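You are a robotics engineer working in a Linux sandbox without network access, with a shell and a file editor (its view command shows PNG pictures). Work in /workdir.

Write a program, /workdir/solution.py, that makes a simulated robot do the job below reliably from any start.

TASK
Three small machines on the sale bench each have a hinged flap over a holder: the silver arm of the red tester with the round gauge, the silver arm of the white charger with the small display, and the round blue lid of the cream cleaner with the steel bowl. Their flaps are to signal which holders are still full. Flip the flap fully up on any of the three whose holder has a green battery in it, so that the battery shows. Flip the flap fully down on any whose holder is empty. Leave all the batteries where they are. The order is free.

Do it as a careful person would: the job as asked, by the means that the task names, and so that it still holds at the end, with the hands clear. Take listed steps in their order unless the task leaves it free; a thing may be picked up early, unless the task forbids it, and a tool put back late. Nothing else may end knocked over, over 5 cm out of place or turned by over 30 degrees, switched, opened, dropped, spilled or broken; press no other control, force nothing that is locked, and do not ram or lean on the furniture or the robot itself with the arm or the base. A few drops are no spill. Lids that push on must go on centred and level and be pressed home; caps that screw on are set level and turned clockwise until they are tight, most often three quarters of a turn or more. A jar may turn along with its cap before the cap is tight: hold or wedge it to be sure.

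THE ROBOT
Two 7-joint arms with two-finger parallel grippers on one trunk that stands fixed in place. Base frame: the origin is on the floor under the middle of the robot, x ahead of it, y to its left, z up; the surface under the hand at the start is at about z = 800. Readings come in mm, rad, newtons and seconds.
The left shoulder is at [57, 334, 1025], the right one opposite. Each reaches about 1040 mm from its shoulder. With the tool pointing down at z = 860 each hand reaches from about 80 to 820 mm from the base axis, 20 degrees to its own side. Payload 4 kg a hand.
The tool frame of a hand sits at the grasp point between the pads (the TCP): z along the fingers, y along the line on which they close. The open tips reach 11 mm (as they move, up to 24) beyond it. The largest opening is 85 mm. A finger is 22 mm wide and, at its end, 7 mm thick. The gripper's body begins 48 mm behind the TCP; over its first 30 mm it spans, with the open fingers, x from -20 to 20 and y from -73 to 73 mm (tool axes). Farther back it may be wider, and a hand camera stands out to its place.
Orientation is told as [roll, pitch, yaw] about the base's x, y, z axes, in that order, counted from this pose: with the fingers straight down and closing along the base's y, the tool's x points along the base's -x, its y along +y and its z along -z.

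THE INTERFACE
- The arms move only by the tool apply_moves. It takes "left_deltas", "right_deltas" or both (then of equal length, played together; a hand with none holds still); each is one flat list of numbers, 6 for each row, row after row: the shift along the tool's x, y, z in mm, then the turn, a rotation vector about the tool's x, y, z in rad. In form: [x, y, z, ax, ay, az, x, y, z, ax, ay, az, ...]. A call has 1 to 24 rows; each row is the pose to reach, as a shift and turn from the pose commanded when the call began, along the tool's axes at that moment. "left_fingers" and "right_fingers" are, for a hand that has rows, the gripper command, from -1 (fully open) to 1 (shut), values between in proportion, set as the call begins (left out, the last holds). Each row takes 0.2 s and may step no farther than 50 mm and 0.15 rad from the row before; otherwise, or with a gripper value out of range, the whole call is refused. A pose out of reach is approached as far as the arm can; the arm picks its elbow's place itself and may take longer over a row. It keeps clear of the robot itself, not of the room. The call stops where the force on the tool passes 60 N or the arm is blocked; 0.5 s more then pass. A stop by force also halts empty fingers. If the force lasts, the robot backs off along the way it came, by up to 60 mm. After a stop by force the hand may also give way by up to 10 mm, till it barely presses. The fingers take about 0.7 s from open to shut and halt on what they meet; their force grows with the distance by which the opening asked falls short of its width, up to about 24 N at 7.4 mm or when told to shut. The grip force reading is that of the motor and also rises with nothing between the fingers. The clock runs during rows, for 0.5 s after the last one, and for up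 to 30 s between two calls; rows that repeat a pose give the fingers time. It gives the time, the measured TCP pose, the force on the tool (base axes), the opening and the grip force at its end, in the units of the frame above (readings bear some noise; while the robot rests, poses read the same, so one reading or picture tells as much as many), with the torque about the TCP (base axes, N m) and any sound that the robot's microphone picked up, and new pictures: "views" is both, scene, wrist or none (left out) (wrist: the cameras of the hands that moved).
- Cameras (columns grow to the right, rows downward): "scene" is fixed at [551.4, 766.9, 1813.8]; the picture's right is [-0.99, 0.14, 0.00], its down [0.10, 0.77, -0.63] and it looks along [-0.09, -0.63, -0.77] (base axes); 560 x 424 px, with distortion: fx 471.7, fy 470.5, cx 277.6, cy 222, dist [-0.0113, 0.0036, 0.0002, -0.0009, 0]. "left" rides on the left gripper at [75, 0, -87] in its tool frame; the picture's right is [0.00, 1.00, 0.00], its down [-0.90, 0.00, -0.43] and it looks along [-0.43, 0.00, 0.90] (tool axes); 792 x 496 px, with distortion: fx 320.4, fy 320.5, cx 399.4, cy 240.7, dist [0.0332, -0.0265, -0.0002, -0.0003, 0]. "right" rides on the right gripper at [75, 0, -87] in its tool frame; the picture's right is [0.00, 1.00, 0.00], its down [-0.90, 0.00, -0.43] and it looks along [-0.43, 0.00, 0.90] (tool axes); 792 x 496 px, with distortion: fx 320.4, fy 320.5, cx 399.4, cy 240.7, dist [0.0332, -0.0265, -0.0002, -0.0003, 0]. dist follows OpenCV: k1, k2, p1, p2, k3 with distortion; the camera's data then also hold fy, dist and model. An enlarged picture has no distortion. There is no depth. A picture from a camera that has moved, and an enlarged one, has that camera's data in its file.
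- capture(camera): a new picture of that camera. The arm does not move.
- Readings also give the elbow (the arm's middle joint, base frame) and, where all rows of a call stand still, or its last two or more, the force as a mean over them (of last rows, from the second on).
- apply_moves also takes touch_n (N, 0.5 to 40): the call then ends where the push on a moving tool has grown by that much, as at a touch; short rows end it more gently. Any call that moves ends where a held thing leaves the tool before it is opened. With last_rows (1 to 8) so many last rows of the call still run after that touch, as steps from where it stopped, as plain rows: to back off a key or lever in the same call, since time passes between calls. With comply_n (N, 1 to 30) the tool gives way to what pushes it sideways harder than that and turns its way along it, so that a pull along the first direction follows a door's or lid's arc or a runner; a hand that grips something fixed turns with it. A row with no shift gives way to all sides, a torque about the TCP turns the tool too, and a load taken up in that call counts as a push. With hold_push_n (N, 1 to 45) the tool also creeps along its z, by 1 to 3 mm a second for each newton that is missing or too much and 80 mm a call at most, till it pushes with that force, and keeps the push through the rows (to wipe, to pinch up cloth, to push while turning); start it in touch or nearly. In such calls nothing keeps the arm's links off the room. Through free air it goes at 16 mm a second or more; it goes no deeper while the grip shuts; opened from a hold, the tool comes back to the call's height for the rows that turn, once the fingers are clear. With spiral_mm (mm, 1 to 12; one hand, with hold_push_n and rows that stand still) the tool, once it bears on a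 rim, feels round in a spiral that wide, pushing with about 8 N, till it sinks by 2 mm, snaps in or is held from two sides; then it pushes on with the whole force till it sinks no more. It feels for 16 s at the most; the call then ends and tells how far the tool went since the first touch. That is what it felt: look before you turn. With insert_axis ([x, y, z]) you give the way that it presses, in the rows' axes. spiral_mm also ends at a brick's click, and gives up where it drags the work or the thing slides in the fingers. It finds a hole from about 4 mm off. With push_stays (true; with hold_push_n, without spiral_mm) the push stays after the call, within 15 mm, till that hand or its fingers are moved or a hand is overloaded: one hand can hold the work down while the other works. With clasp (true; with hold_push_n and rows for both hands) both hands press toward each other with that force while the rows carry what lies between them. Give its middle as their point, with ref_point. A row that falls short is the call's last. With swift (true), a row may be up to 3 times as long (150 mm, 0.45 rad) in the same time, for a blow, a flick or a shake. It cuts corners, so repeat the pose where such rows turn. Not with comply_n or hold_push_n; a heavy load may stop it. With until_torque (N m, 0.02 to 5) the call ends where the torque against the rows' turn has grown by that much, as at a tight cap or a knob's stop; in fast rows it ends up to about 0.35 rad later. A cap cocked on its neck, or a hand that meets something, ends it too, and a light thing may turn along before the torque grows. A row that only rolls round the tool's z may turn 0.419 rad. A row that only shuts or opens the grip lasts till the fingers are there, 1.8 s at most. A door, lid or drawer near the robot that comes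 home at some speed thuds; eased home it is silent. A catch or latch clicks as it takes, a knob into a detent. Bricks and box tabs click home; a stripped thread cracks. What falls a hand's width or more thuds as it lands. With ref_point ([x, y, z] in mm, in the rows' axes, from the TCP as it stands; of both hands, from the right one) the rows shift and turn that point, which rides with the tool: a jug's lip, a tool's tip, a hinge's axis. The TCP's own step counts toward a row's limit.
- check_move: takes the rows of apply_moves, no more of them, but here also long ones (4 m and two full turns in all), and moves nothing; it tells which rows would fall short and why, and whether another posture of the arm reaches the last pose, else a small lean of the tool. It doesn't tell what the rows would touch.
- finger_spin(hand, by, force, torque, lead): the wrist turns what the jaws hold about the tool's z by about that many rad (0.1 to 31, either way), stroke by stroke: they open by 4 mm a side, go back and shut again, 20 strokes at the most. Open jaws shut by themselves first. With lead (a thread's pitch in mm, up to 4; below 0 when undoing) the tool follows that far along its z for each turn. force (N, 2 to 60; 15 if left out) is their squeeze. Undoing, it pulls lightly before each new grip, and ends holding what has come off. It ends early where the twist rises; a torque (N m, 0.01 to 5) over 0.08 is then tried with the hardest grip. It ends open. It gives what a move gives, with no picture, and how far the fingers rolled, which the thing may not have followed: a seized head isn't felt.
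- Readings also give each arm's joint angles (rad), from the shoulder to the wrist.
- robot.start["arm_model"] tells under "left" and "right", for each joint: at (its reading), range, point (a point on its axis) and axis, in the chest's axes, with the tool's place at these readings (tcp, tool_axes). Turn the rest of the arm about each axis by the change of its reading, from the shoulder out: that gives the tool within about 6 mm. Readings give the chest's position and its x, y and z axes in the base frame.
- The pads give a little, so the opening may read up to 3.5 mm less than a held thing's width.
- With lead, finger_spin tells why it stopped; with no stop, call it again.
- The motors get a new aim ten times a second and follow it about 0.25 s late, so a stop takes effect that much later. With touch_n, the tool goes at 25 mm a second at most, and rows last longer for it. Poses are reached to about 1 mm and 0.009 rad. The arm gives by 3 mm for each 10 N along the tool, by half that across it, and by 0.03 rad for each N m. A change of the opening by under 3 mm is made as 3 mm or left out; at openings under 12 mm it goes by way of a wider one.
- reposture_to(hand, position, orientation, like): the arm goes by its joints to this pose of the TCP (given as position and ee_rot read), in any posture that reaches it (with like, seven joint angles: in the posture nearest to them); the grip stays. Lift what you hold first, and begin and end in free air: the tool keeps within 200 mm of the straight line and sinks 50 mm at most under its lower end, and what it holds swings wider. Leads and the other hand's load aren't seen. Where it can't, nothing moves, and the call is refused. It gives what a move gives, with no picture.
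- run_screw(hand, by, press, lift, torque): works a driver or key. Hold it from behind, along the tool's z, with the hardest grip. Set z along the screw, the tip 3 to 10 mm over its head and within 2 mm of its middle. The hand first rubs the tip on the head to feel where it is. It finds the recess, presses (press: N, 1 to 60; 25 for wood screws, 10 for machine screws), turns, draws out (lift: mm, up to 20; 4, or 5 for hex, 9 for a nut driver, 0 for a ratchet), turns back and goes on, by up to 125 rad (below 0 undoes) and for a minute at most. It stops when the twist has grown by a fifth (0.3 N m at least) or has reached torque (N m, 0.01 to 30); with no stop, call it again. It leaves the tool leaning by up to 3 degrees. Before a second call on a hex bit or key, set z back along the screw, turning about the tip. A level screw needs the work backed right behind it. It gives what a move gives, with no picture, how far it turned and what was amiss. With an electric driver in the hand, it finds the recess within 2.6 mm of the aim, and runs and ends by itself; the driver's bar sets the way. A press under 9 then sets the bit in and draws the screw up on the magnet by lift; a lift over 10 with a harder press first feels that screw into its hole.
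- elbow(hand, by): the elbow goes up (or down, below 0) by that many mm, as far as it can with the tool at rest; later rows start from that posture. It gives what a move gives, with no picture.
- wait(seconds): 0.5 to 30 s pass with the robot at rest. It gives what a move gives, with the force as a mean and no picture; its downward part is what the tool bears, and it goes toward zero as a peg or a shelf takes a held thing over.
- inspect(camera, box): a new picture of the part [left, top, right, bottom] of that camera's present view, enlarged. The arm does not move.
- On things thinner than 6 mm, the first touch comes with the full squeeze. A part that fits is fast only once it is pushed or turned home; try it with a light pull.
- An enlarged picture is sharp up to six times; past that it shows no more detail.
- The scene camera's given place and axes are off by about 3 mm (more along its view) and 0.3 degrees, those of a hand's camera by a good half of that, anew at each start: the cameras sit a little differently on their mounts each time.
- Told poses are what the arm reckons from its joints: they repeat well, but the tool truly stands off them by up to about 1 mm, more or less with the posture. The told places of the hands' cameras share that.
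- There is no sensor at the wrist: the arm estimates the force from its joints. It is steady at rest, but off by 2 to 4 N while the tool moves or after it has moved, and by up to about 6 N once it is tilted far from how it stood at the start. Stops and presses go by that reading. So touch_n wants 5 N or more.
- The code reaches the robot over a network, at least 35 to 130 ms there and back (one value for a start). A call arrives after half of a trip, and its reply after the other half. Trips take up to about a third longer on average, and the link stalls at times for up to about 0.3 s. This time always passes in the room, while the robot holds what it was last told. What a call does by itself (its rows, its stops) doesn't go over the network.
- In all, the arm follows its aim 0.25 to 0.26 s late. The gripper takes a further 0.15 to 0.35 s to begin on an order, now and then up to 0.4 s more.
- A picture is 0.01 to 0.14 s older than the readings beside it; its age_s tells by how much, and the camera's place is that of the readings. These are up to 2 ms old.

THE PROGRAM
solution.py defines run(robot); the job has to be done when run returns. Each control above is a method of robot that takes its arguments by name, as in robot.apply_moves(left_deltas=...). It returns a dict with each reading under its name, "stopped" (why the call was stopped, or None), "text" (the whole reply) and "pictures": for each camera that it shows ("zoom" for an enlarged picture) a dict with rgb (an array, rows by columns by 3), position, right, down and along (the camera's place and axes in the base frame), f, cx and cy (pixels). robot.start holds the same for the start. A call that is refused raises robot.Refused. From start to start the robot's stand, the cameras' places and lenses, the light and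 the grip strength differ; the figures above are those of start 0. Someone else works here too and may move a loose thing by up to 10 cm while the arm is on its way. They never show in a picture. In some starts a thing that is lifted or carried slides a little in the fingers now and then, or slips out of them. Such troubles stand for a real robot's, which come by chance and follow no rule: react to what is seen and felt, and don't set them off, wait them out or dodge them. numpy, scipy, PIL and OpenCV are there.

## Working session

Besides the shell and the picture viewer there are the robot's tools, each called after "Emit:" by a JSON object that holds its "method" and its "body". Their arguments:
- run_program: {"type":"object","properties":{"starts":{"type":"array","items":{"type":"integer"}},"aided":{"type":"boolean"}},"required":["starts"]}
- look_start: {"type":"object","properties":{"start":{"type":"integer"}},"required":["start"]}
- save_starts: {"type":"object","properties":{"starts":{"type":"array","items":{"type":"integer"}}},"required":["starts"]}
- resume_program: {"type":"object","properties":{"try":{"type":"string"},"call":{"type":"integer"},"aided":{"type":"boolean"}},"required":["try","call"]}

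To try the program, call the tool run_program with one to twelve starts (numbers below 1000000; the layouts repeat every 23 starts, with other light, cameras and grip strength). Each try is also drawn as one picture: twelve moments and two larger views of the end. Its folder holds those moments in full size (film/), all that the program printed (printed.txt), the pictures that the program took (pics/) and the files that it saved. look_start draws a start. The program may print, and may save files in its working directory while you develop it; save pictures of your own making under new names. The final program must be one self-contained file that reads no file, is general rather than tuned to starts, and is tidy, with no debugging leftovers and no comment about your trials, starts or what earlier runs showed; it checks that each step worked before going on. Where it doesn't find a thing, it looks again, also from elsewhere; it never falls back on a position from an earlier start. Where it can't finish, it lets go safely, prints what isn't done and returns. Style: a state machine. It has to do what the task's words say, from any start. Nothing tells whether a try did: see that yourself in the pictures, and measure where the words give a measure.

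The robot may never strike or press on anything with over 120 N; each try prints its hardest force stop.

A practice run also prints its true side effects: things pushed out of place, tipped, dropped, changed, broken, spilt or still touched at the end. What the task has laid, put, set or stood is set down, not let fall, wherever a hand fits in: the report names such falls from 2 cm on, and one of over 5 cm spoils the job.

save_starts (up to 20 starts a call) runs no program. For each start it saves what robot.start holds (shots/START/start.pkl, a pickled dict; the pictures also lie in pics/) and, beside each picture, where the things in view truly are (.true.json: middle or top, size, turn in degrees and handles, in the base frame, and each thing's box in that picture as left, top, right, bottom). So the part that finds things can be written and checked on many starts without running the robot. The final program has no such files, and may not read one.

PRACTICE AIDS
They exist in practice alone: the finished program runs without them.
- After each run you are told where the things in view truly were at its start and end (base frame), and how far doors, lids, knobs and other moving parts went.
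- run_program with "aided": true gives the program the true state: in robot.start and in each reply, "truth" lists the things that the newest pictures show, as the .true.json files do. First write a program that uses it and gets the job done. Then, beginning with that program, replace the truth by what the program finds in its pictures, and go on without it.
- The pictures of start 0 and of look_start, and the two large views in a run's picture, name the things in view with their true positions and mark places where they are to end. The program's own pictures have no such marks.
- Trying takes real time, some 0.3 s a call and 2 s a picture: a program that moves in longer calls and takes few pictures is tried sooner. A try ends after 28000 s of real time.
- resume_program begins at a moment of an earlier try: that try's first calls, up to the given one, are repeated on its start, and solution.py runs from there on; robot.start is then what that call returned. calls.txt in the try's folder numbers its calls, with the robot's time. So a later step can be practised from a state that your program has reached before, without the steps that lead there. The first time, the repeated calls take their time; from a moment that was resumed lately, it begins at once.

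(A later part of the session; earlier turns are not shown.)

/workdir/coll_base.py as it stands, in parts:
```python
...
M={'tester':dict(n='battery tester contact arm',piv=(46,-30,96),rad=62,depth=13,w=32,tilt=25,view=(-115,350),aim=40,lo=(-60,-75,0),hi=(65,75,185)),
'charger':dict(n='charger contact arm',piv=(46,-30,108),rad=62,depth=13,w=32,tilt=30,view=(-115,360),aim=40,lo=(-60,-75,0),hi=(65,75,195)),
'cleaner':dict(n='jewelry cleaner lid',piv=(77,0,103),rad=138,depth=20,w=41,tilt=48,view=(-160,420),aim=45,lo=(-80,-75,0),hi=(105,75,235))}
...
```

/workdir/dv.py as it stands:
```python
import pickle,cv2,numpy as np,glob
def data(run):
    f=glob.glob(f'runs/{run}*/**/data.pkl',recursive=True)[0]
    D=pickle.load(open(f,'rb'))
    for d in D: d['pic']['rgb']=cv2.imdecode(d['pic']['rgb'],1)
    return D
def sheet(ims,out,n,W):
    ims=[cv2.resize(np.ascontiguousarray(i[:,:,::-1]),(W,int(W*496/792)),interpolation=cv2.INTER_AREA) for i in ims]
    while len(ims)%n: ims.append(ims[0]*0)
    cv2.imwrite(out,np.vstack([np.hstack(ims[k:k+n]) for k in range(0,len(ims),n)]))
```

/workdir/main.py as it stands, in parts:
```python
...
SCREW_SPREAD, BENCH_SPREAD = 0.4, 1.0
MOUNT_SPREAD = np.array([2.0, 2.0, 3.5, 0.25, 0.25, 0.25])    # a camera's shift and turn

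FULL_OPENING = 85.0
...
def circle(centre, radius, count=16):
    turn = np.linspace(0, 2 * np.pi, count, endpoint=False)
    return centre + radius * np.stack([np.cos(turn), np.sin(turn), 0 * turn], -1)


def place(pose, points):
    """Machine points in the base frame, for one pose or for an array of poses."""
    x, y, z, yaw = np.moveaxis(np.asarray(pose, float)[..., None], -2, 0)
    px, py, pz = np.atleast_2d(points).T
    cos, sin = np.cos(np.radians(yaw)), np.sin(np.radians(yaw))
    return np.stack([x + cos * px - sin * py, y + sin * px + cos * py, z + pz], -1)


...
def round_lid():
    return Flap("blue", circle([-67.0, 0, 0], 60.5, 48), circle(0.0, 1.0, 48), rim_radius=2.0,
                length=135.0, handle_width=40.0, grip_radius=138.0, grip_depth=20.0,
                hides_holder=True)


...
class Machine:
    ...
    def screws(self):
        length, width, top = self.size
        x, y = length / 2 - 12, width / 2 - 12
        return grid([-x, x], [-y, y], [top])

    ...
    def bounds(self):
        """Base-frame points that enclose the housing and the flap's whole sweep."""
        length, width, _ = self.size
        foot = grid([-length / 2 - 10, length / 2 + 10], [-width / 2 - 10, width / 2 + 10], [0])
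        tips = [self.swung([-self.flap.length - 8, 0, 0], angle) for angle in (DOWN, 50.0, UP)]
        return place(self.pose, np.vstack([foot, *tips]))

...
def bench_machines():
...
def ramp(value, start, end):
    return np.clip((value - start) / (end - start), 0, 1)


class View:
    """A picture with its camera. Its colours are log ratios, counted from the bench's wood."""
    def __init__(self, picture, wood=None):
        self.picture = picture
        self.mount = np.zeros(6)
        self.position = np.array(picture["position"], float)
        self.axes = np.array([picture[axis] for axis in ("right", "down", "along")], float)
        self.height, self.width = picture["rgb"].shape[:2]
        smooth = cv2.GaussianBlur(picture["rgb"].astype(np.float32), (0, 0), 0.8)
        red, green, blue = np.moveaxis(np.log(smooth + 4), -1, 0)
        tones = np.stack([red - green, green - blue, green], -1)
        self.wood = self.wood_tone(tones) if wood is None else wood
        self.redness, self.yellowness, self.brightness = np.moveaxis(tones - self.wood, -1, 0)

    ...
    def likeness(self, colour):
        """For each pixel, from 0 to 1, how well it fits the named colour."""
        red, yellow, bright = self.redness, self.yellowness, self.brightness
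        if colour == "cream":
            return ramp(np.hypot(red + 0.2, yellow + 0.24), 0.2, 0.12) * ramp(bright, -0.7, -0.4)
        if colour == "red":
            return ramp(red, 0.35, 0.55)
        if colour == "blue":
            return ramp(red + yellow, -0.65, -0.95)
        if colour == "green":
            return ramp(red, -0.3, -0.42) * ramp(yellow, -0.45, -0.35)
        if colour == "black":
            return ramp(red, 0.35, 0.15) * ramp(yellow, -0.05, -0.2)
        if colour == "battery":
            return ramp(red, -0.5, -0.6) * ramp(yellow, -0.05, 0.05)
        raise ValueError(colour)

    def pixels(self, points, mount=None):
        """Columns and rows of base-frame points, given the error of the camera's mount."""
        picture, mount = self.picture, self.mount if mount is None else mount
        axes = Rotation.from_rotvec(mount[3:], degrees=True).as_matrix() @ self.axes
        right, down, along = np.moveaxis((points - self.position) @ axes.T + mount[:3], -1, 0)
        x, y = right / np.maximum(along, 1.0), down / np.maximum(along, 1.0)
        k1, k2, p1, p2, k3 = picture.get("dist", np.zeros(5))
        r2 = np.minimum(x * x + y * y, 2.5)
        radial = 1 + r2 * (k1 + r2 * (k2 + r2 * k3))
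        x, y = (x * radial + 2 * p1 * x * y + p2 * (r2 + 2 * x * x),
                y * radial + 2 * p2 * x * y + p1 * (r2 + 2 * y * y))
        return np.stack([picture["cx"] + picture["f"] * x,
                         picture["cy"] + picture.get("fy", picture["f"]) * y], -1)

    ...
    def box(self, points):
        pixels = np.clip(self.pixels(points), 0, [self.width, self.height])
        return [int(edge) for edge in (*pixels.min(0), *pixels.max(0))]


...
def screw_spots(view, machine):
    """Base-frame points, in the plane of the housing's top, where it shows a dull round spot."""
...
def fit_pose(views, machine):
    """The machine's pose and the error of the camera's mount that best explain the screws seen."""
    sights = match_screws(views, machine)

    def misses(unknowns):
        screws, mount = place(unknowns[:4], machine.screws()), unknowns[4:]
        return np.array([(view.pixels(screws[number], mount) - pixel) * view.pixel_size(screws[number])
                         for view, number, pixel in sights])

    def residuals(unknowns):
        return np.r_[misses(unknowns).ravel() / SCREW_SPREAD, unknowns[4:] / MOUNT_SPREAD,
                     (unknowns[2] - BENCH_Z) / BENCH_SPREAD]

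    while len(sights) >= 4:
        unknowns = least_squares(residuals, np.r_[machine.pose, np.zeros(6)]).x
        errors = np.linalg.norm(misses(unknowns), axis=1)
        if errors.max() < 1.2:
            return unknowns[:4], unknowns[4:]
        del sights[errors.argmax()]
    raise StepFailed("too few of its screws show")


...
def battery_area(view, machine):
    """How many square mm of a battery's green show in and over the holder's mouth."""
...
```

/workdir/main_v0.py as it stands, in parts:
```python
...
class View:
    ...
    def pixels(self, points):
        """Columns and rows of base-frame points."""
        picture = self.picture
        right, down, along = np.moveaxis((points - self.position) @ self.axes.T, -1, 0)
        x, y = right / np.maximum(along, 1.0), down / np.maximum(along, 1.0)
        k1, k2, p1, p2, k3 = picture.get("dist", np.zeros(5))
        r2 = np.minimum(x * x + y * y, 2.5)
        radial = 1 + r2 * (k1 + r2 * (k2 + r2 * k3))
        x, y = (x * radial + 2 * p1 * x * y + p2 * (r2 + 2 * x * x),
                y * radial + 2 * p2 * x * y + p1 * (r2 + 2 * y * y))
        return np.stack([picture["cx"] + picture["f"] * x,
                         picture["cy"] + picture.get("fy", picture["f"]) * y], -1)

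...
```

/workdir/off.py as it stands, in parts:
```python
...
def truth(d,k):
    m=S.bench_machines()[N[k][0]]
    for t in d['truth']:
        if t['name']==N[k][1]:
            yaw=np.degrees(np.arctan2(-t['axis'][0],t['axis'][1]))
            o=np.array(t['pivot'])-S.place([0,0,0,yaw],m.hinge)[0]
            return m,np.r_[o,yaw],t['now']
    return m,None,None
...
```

```bash
cd /workdir && python3 - <<'E'
s=open('main.py').read()
s=s.replace('''MOUNT_SPREAD = np.array([2.0, 2.0, 3.5, 0.25, 0.25, 0.25])    # a camera's shift and turn
''','''MOUNT_SPREAD = np.array([3.5, 0.25])    # of a camera's shift along its view and its twist round it
''').replace('self.mount = np.zeros(6)','self.mount = np.zeros(2)').replace('np.r_[machine.pose, np.zeros(6)]','np.r_[machine.pose, 0.0, 0.0]')
s=s.replace('''        picture, mount = self.picture, self.mount if mount is None else mount
        axes = Rotation.from_rotvec(mount[3:], degrees=True).as_matrix() @ self.axes
        right, down, along = np.moveaxis((points - self.position) @ axes.T + mount[:3], -1, 0)
''','''        picture = self.picture
        shift, twist = self.mount if mount is None else mount
        axes = Rotation.from_euler("z", twist, degrees=True).as_matrix() @ self.axes
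        right, down, along = np.moveaxis((points - self.position) @ axes.T + [0, 0, shift], -1, 0)
''').replace('errors.max() < 1.2','errors.max() < 1.5')
open('main.py','w').write(s)
E
python3 off.py 008 009 010 | grep -v 'hover\|survey' | cut -c1-9,66-
cat > t2.py <<'E'
from dv import *
import main as S
from off import truth
ims=[]
for run,kind,n in (('008','survey',0),('008','wide',0),('008','survey',3),('009','survey',0)):
    D=data(run);d=[d for d in D if d['kind']==kind][n];v=S.View(d['pic'])
    m,tp,a=truth(d,'cleaner');m.pose=tp;b=v.box(m.bounds());cx,cy=(b[0]+b[2])//2-50,b[3]-70
    cx=min(cx,792-130);sl=np.s_[max(cy-90,0):max(cy-90,0)+180,cx-130:cx+130]
    L=(v.likeness('cream')*255).astype(np.uint8)
    ims.append(np.vstack([cv2.resize(i[sl],None,fx=2,fy=2) for i in (d['pic']['rgb'][:,:,::-1],np.dstack([L]*3))]))
cv2.imwrite('v/a.png',np.hstack(ims))
E
python3 t2.py
```

```text
cleaner  0.72 spots [3, 3] scr 012013 hinge [ 2.1  1.1 -0. ] mount [1.7 0. ] yaw 0.2 ang 101.0 true 100.0 c 0.48 2nd 0.19 bat [0, 0] 1.6s
cleaner   spots [3, 3] scr 012013 hinge [ 1.9 -1.  -0.1] mount [1.9 0.1] yaw -0.2 ang 2.0 true -0.0 c 0.47 2nd 0.22 bat [0, 0] 1.5s
charger  ts [4, 3] scr 0123013 hinge [1.2 0.3 0.1] mount [-0.9 -0.1] yaw -0.1 ang 4.5 true 4.1 c 0.42 2nd 0.11 bat [298, 366] 1.0s
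charger  0.54 spots [4, 4] scr 0123013 hinge [1.4 0.4 0.1] mount [-0.9  0. ] yaw -0.3 ang 99.0 true 99.7 c 0.18 2nd 0.11 bat [403, 454] 1.1s
tester   ts [3, 3] scr 012012 hinge [0.3 1.2 0.1] mount [-0.6  0. ] yaw 0.0 ang 100.0 true 100.0 c 0.46 2nd 0.10 bat [0, 0] 0.5s
tester   ts [3, 2] scr 01201 hinge [0.7 0.7 0.1] mount [-0.7 -0. ] yaw -0.3 ang 0.0 true 0.0 c 0.22 2nd 0.11 bat [0, 0] 0.6s
tester    spots [4, 3] scr 012012 hinge [ 1.  1. -0.] mount [ 0.6 -0.2] yaw -0.2 ang 100.0 true 100.0 c 0.48 2nd 0.10 bat [0, 0] 0.6s
charger  0.53 spots [4, 3] scr 0123013 hinge [ 0.2  0.5 -0. ] mount [ 0.5 -0.1] yaw -0.2 ang 5.0 true 4.1 c 0.43 2nd 0.10 bat [290, 344] 1.2s
charger  0.63 spots [5, 4] scr 0123013 hinge [ 0.4  0.4 -0. ] mount [ 0.5 -0.1] yaw -0.4 ang 49.5 true 49.2 c 0.36 2nd 0.10 bat [387, 413] 1.2s
charger  0.58 spots [4, 4] scr 0123013 hinge [ 0.5  0.4 -0. ] mount [ 0.3 -0.1] yaw -0.4 ang 98.5 true 98.8 c 0.33 2nd 0.10 bat [393, 409] 1.2s
charger  ts [6, 3] scr 0123013 hinge [ 0.8  0.6 -0. ] mount [0.1 0.1] yaw 0.3 ang 98.5 true 99.0 c 0.33 2nd 0.12 bat [798, 1139] 1.1s
tester    spots [4, 3] scr 012012 hinge [ 0.3  0.7 -0. ] mount [ 0.6 -0.2] yaw -0.5 ang 100.5 true 100.0 c 0.48 2nd 0.16 bat [0, 0] 0.6s
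tester   ts [4, 3] scr 012012 hinge [ 1.   0.4 -0. ] mount [ 0.6 -0.2] yaw 0.0 ang 60.5 true 60.2 c 0.39 2nd 0.16 bat [0, 0] 0.6s
tester   ts [4, 2] scr 01201 hinge [ 0.5  0.8 -0. ] mount [ 0.6 -0.1] yaw -0.3 ang 0.5 true 0.0 c 0.32 2nd 0.09 bat [0, 0] 0.6s
charger  0.74 spots [4, 3] scr 0123013 hinge [-0.1  0.2  0. ] mount [-0.1 -0. ] yaw -0.1 ang 26.0 true 26.1 c 0.54 2nd 0.10 bat [588, 834] 1.2s
charger  0.63 spots [5, 3] scr 0123013 hinge [-0.3  0.8 -0. ] mount [ 0.1 -0.1] yaw -0.4 ang 10.5 true 10.0 c 0.53 2nd 0.11 bat [542, 628] 1.1s
cleaner  0.87 spots [3, 3] scr 012013 hinge [ 0.4 -0.5  0.2] mount [-1. -0.] yaw -0.3 ang 100.5 true 100.0 c 0.49 2nd 0.18 bat [0, 0] 2.2s
cleaner   spots [3, 3] scr 012013 hinge [ 0.2 -0.5  0.1] mount [-0.5 -0.1] yaw -0.2 ang 101.0 true 100.0 c 0.49 2nd 0.18 bat [242, 154] 2.2s
charger   spots [4, 3] scr 0123013 hinge [-1.   0.9  0.3] mount [-3.3  0. ] yaw -0.1 ang 10.5 true 10.0 c 0.54 2nd 0.12 bat [559, 600] 1.1s
cleaner   spots [3, 3] scr 012013 hinge [0.3 1.1 0.1] mount [-0.8 -0.1] yaw 0.2 ang 61.0 true 60.1 c 0.31 2nd 0.10 bat [233, 200] 2.3s
tester   3, 3] scr 012012 hinge [-1.6  1.  -0.3] mount [ 3.8 -0.5] yaw -0.4 ang 99.5 true 100.0 c 0.46 2nd 0.11 bat [0, 0] 0.6s
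charger  0.55 spots [5, 3] scr 0123013 hinge [-1.9 -2.8 -0.2] mount [ 2.2 -0.1] yaw -0.1 ang 5.0 true 4.1 c 0.42 2nd 0.12 bat [288, 360] 1.1s
charger  0.62 spots [5, 4] scr 0123013 hinge [-1.5 -2.8 -0.2] mount [ 2.3 -0. ] yaw -0.0 ang 99.5 true 99.8 c 0.30 2nd 0.09 bat [396, 441] 1.1s
charger   spots [5, 5] scr 01230123 hinge [-1.8 -2.9 -0.1] mount [1.  0.1] yaw 0.2 ang 99.5 true 99.8 c 0.29 2nd 0.09 bat [76, 104] 1.0s
cleaner  0.82 spots [3, 4] scr 012013 hinge [-1.3 -1.8 -0.2] mount [ 3.6 -0.1] yaw 0.1 ang 101.0 true 100.0 c 0.45 2nd 0.18 bat [851, 806] 1.8s
charger  0.61 spots [7, 4] scr 0123013 hinge [-1.2 -3.1 -0.3] mount [3.1 0. ] yaw -0.2 ang 0.0 true -0.0 c 0.37 2nd 0.13 bat [23, 24] 1.0s
cleaner  0.73 spots [3, 3] scr 012013 hinge [-1.7 -5.1 -0.2] mount [3.5 0.1] yaw -0.3 ang 1.5 true -0.0 c 0.50 2nd 0.21 bat [0, 0] 1.7s
cleaner  0.79 spots [3, 5] scr 012013 hinge [-2.8 -3.5 -0.4] mount [ 4.9 -0.3] yaw -0.2 ang 101.0 true 100.0 c 0.52 2nd 0.16 bat [845, 731] 1.7s
tester   ts [4, 2] scr 01201 hinge [-1.6  2.2 -0.5] mount [ 5.9 -0.4] yaw -0.3 ang 101.0 true 100.0 c 0.47 2nd 0.06 bat [389, 329] 0.6s
tester   ts [3, 2] scr 0121 hinge [-1.   1.5 -0.5] mount [ 6.1 -0.2] yaw -0.3 ang 4.5 true 4.2 c 0.36 2nd 0.12 bat [295, 257] 0.6s
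tester   ts [3, 2] scr 01201 hinge [-0.6  2.2 -0.4] mount [ 4.7 -0.2] yaw 0.1 ang 99.5 true 99.0 c 0.48 2nd 0.07 bat [403, 337] 0.6s
```

View /workdir/v/a.png

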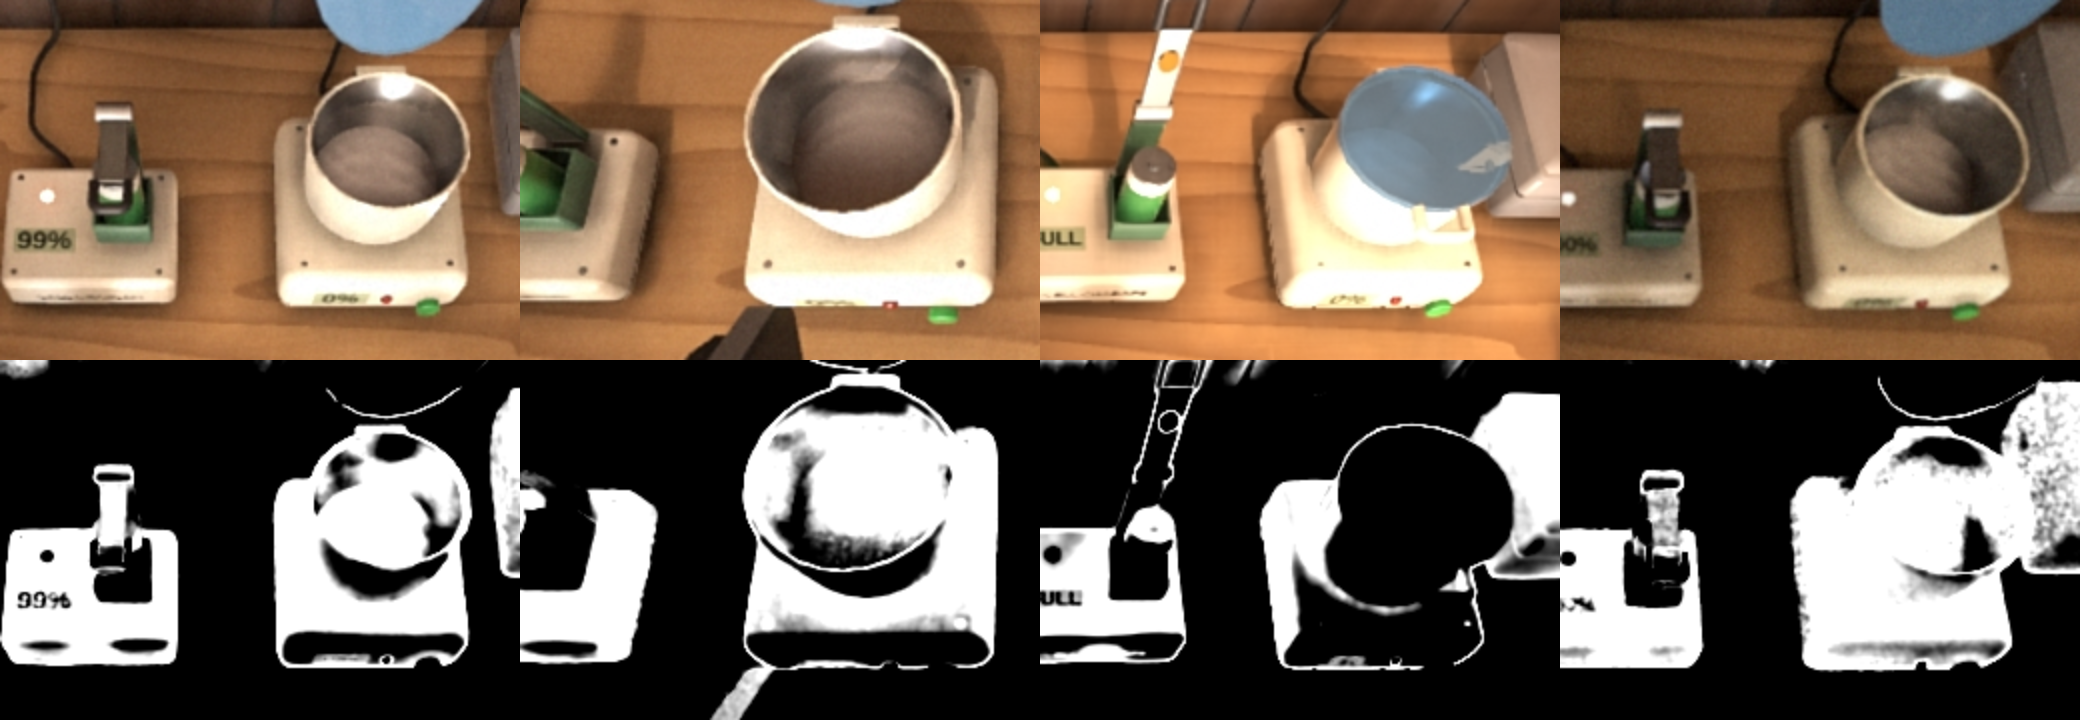

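```bash
cd /workdir && python3 - <<'E'
s=open('main.py').read()
s=s.replace('''            return ramp(np.hypot(red + 0.2, yellow + 0.24), 0.2, 0.12) * ramp(bright, -0.7, -0.4)
''','''            tinted = ramp(np.hypot(red + 0.2, yellow + 0.24), 0.2, 0.12) * ramp(bright, -0.7, -0.4)
            return np.maximum(tinted, self.glare * ramp(yellow, -0.1, -0.2))
''').replace('''        red, green, blue = np.moveaxis(np.log''','''        self.glare = ramp(smooth[..., 0], 215, 235)
        red, green, blue = np.moveaxis(np.log''').replace('circle([-67.0, 0, 0], 60.5, 48)','circle([-67.0, 0, 1.6], 60.5, 48)')
open('main.py','w').write(s)
E
python3 off.py 008 009 010 | grep 'cleaner' | grep -v hover | cut -c1-175
cat > t2.py <<'E'
from dv import *
import main as S
from off import truth
from scipy.optimize import least_squares
np.set_printoptions(precision=1,suppress=True,linewidth=200)
for run in ('008','009','010'):
    D=data(run)
    for i,d in enumerate(D):
        if d['kind']=='wide' and sum(e['kind']=='wide' for e in D[:i])%2==0:
            m,tp,a=truth(d,d['m']);W=[S.View(D[i+j]['pic']) for j in (0,2)];Z=[S.View(D[i+j+1]['pic'],w.wood) for j,w in zip((0,2),W)]
            m.pose=tp;m.pose,mt=S.fit_pose(Z,m);Z[0].mount=Z[1].mount=mt
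            sc=S.place(m.pose,m.screws());o=[]
            for z in Z:
                sp=S.screw_spots(z,m);dd,ii=S.cKDTree(sp).query(sc)
                o.append(' '.join(f'{n}:{(sp[ii[n]]-sc[n])[:2]}' for n in range(4) if dd[n]<5))
            bat=[]
            for y0,y1,r0,r1 in ((-.05,.05,-.5,-.6),(0.02,.12,-.5,-.6),(0.08,.15,-.45,-.55),(0,.1,-.6,-.7)):
                old=S.View.likeness
                S.View.likeness=lambda s,c:S.ramp(s.redness,r0,r1)*S.ramp(s.yellowness,y0,y1)
                bat.append([round(S.battery_area(z,m)) for z in Z]);S.View.likeness=old
            print(run,d['m'],bat, o if d['m']=='cleaner' else '')
E
python3 t2.py
```

```text
008 survey cleaner [1. 3. 0. 3.] 0.77 charger [ 0.5 -1.2  0.  -2.1] 0.79 tester [ 8.2  2.   0.  -0.5] 0.72
cleaner  coarse [-2.1 -2.4  0.  -2.4] 0.82 [-3.7  2.4  0.   1.1] 0.85 spots [3, 3] scr 012013 hinge [ 2.1  1.  -0. ] mount [1.7 0. ] yaw 0.2 ang 100.0 true 100.0 c 0.46 2nd 0.
cleaner  coarse [-1.6 -0.9  0.  -1.7] 0.84 [-2.4  3.4  0.   1.2] 0.83 spots [3, 3] scr 012013 hinge [ 1.9 -1.  -0.1] mount [1.9 0.1] yaw -0.2 ang 0.5 true -0.0 c 0.50 2nd 0.17
008 survey cleaner [-2.   1.1  0.   1. ] 0.76 charger [-0.2  0.3  0.  -1.6] 0.86 tester [7.8 2.6 0.  0.9] 0.69
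008 survey cleaner [-1.7  1.3  0.   2.7] 0.78 charger [-1.7  1.5  0.  -3.2] 0.82 tester [8.8 1.3 0.  2.4] 0.73
008 survey cleaner [-3.   0.7  0.   3.5] 0.81 charger [-1.4  1.1  0.  -1.9] 0.80 tester [9.4 1.9 0.  3.9] 0.75
009 survey cleaner [-2.9 -2.   0.  -0.9] 0.83 charger [-1.5  1.   0.  -4. ] 0.71 tester [8.1 1.6 0.  1.1] 0.73
009 survey cleaner [-7. -3.  0. -1.] 0.84 charger [ 0.4 -1.   0.  -1.3] 0.97 tester [7.1 0.3 0.  0.4] 0.77
009 survey cleaner [-6.3 -2.7  0.  -2. ] 0.81 charger [-0.6  0.3  0.  -3.4] 0.89 tester [6.4 2.6 0.  2.7] 0.79
009 survey cleaner [-1.  2.  0.  0.] 0.77 charger [-1.1  4.   0.  -1.2] 0.95 tester [2.8 6.3 0.  1.4] 0.82
cleaner  coarse [-4.6 -1.6  0.  -2.8] 0.84 [-4.6  2.   0.   0.4] 0.87 spots [3, 3] scr 012013 hinge [ 0.4 -0.5  0.2] mount [-1. -0.] yaw -0.3 ang 99.5 true 100.0 c 0.46 2nd 0.
cleaner  coarse [-3.8 -3.2  0.  -2.4] 0.79 [-5.2  2.4  0.   2. ] 0.83 spots [3, 3] scr 012013 hinge [ 0.2 -0.5  0.1] mount [-0.5 -0.1] yaw -0.2 ang 100.0 true 100.0 c 0.47 2nd
009 survey cleaner [0. 2. 0. 0.] 0.76 charger [-1.6  3.3  0.  -1.2] 0.96 tester [2.7 6.7 0.  0.2] 0.82
cleaner  coarse [-2.3 -2.7  0.  -1.3] 0.43 [-2.2  5.8  0.   2. ] 0.65 spots [3, 3] scr 012013 hinge [0.3 1.1 0.1] mount [-0.7 -0.1] yaw 0.2 ang 60.0 true 60.1 c 0.31 2nd 0.05 
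010 survey cleaner [-3.   4.9  0.   1.4] 0.79 charger [-5.7  5.6  0.  -0.7] 0.73 tester [4.2 2.5 0.  3.2] 0.71
010 survey cleaner [-3.  0.  0.  3.] 0.87 charger [-3.  -4.9  0.  -0.6] 0.74 tester [ 3. -1.  0.  0.] 0.80
cleaner  coarse [-6.2 -3.3  0.   0. ] 0.85 [-5.4  0.4  0.   2. ] 0.84 spots [3, 4] scr 012013 hinge [-1.3 -1.8 -0.2] mount [ 3.6 -0.1] yaw 0.1 ang 100.0 true 100.0 c 0.44 2nd 
010 survey cleaner [-4.  0.  0.  2.] 0.83 charger [-1.2 -2.8  0.   0.1] 1.00 tester [ 3. -2.  0.  0.] 0.83
cleaner  coarse [-3.  -6.3  0.  -0.7] 0.82 [-3.5 -1.5  0.   1. ] 0.82 spots [3, 3] scr 012013 hinge [-1.6 -5.1 -0.2] mount [3.5 0. ] yaw -0.3 ang 0.5 true -0.0 c 0.51 2nd 0.15
010 survey cleaner [-3.4 -1.   0.   1.6] 0.82 charger [-6. -5.  0. -1.] 0.77 tester [ 1.  -1.3  0.  -0.7] 0.83
cleaner  coarse [-6.  -4.1  0.  -0.3] 0.87 [-5.4 -0.4  0.   2.3] 0.79 spots [3, 4] scr 012013 hinge [-2.8 -3.5 -0.4] mount [ 4.9 -0.3] yaw -0.2 ang 100.0 true 100.0 c 0.50 2nd
010 survey cleaner [-3.5  5.2  0.   2.3] 0.81 charger [-2.8  5.7  0.  -0.2] 0.77 tester [4.5 2.5 0.  2.2] 0.72
010 survey cleaner [-4.2  5.3  0.   1.7] 0.80 charger [-3.2  5.9  0.  -0.2] 0.76 tester [7.2 4.3 0.  7.5] 0.73
010 survey cleaner [-4.5  4.8  0.   1.5] 0.80 charger [-3.7  5.5  0.  -0.7] 0.76 tester [7.4 4.1 0.  7.6] 0.71
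008 cleaner [[0, 0], [0, 0], [0, 0], [0, 0]] ['0:[0.2 1. ] 1:[ 0.7 -0.3] 2:[-1.   0.7]', '0:[-0.2 -0.1] 1:[ 0.2 -1.3] 3:[-0.8 -2.5]']
008 cleaner [[0, 0], [0, 0], [0, 0], [0, 0]] ['0:[0.6 2.1] 1:[0.1 0.8] 2:[-0.5  3.2]', '0:[0.6 0.5] 1:[ 0.1 -0.7] 3:[-0.9 -0.6]']
008 charger [[298, 366], [250, 299], [214, 244], [248, 310]] 
008 charger [[403, 454], [359, 381], [308, 303], [357, 393]] 
008 tester [[0, 0], [0, 0], [0, 0], [0, 0]] 
008 tester [[0, 0], [0, 0], [0, 0], [0, 0]] 
009 tester [[0, 0], [0, 0], [0, 0], [0, 0]] 
009 charger [[290, 344], [233, 265], [178, 194], [236, 277]] 
009 charger [[387, 414], [288, 290], [200, 173], [313, 327]] 
009 charger [[393, 409], [302, 291], [209, 189], [321, 319]] 
009 charger [[798, 1139], [654, 883], [477, 611], [647, 954]] 
009 tester [[0, 0], [0, 0], [0, 0], [0, 0]] 
009 tester [[0, 0], [0, 0], [0, 0], [0, 0]] 
009 tester [[0, 0], [0, 0], [0, 0], [0, 0]] 
009 charger [[588, 834], [452, 653], [291, 466], [446, 704]] 
009 charger [[542, 628], [416, 479], [295, 344], [397, 511]] 
009 cleaner [[0, 0], [0, 0], [0, 0], [0, 0]] ['0:[0.4 1.4] 1:[-0.4  0.1] 2:[-1.2  2.5]', '0:[0.7 0.3] 1:[ 0.1 -1. ] 3:[-0.9 -0.9]']
009 cleaner [[242, 154], [129, 17], [22, 0], [74, 19]] ['0:[0.3 1.4] 1:[-0.3  0. ] 2:[-1.   2.2]', '0:[0.6 0.3] 1:[ 0.2 -1. ] 3:[-0.9 -0.8]']
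009 charger [[559, 600], [426, 431], [260, 267], [422, 473]] 
009 cleaner [[233, 200], [112, 38], [13, 0], [68, 34]] ['0:[0.2 1. ] 1:[ 0.6 -0.2] 2:[-1.   0.8]', '0:[-0.2 -0.1] 1:[ 0.3 -1.4] 3:[-0.8 -2.3]']
010 tester [[0, 0], [0, 0], [0, 0], [0, 0]] 
010 charger [[288, 359], [238, 293], [189, 239], [234, 297]] 
010 charger [[396, 440], [335, 364], [263, 279], [338, 376]] 
010 charger [[76, 104], [21, 46], [7, 20], [13, 30]] 
010 cleaner [[851, 806], [795, 737], [736, 679], [753, 724]] ['0:[0.3 0.8] 1:[ 0.7 -0.5] 2:[-1.2  0.7]', '0:[ 0.  -0.9] 1:[ 0.2 -2.2] 3:[-1.  -3.4]']
010 charger [[23, 24], [8, 8], [3, 3], [3, 6]] 
010 cleaner [[0, 0], [0, 0], [0, 0], [0, 0]] ['0:[0.5 2.3] 1:[0.  0.9] 2:[-1.3  3.1]', '0:[0.7 0.6] 1:[ 0.2 -0.8] 3:[-1.1 -0.6]']
010 cleaner [[845, 731], [794, 664], [736, 615], [757, 658]] ['0:[0. 1.] 1:[-0.2 -0.1] 2:[-1.9  1.4]', '0:[0.5 0.4] 1:[ 0.1 -0.9] 3:[-0.5 -0.5]']
010 tester [[389, 329], [380, 322], [370, 316], [366, 315]] 
010 tester [[295, 257], [278, 247], [267, 239], [265, 237]] 
010 tester [[403, 337], [394, 329], [387, 326], [381, 322]] 
```

```bash
cd /workdir && cat > t2.py <<'E'
from dv import *
import main as S
from off import truth
from scipy.optimize import least_squares
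np.set_printoptions(precision=2,suppress=True,linewidth=200)
# joint fit per run and hand: mount (6), shared screw geometry of cleaner
obs=[]
for ri,run in enumerate(('008','009','010')):
    D=data(run)
    for i,d in enumerate(D):
        if d['kind']=='wide': wood=S.View(d['pic']).wood
        if d['kind'] in ('zoom','hover'):
            m,tp,a=truth(d,d['m'])
            if tp is None: continue
            side=0 if d['m']=='tester' or (d['m']=='charger' and run=='009') else 1
            v=S.View(d['pic'],wood if d['kind']=='zoom' else None);m.pose=tp
            sp=S.screw_spots(v,m);sc=S.place(tp,m.screws());dd,ii=S.cKDTree(sp).query(sc)
            for n in range(4):
                if dd[n]<6.5: obs.append((ri*2+side,['cleaner','charger','tester'].index(d['m']),n,tp,v.position,v.axes,sp[ii[n]],d['kind']))
base=np.array([m.screws() for m in S.bench_machines()])
from scipy.spatial.transform import Rotation as Rot
def geo(q):
    g=base.copy();p=q[36:].reshape(3,5)
    for k in range(3):
        g[k,:2,0]+=p[k,0];g[k,2:,0]+=p[k,1];g[k,:2,1]+=np.array([-1,1])*p[k,2];g[k,2:,1]+=np.array([-1,1])*p[k,3];g[k,:,2]+=p[k,4]
    return g
def res(q):
    g=geo(q);M=q[:36].reshape(6,6);o=[]
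    for h,k,n,tp,pos,ax,sp,kind in obs:
        Y=Rot.from_rotvec(np.radians(M[h,3:])).apply(ax@(S.place(tp,g[k,n])[0]-pos))+M[h,:3];P=ax@(sp-pos)
        o+=list((Y[:2]/Y[2]-P[:2]/P[2])*Y[2]/.5)
    return np.r_[o,(M/[2,2,3.5,.25,.25,.25]).ravel(),q[36:]/5]
r=least_squares(res,np.zeros(51),loss='soft_l1')
print(r.x[:36].reshape(6,6));print(geo(r.x)[:,[1,3]].reshape(3,6));print(base[:,[1,3]].reshape(3,6))
e=np.linalg.norm(r.fun[:2*len(obs)].reshape(-1,2),axis=1)*.5
for k in range(3): print(k,np.percentile([x for x,o in zip(e,obs) if o[1]==k],[50,90]))
E
python3 t2.py
```

```text
[[-1.68  0.02 -1.   -0.06  0.07  0.06]
 [-1.62  0.03 -0.82  0.15  0.18  0.06]
 [-2.08 -0.27 -0.14 -0.08  0.18  0.  ]
 [-0.59 -0.34 -3.34 -0.11  0.03 -0.09]
 [ 0.05 -0.3   4.92 -0.38 -0.31 -0.31]
 [ 2.08  0.9   1.11 -0.2   0.12  0.04]]
[[-61.65  57.04  50.19  62.59  56.66  50.19]
 [-42.44  58.06  40.2   43.69  58.13  40.2 ]
 [-42.    58.08  28.08  44.1   58.08  28.08]]
[[-63.   58.   50.5  63.   58.   50.5]
 [-43.   58.   40.5  43.   58.   40.5]
 [-43.   58.   28.5  43.   58.   28.5]]
0 [0.37 1.24]
1 [0.56 1.09]
2 [0.53 1.07]
```

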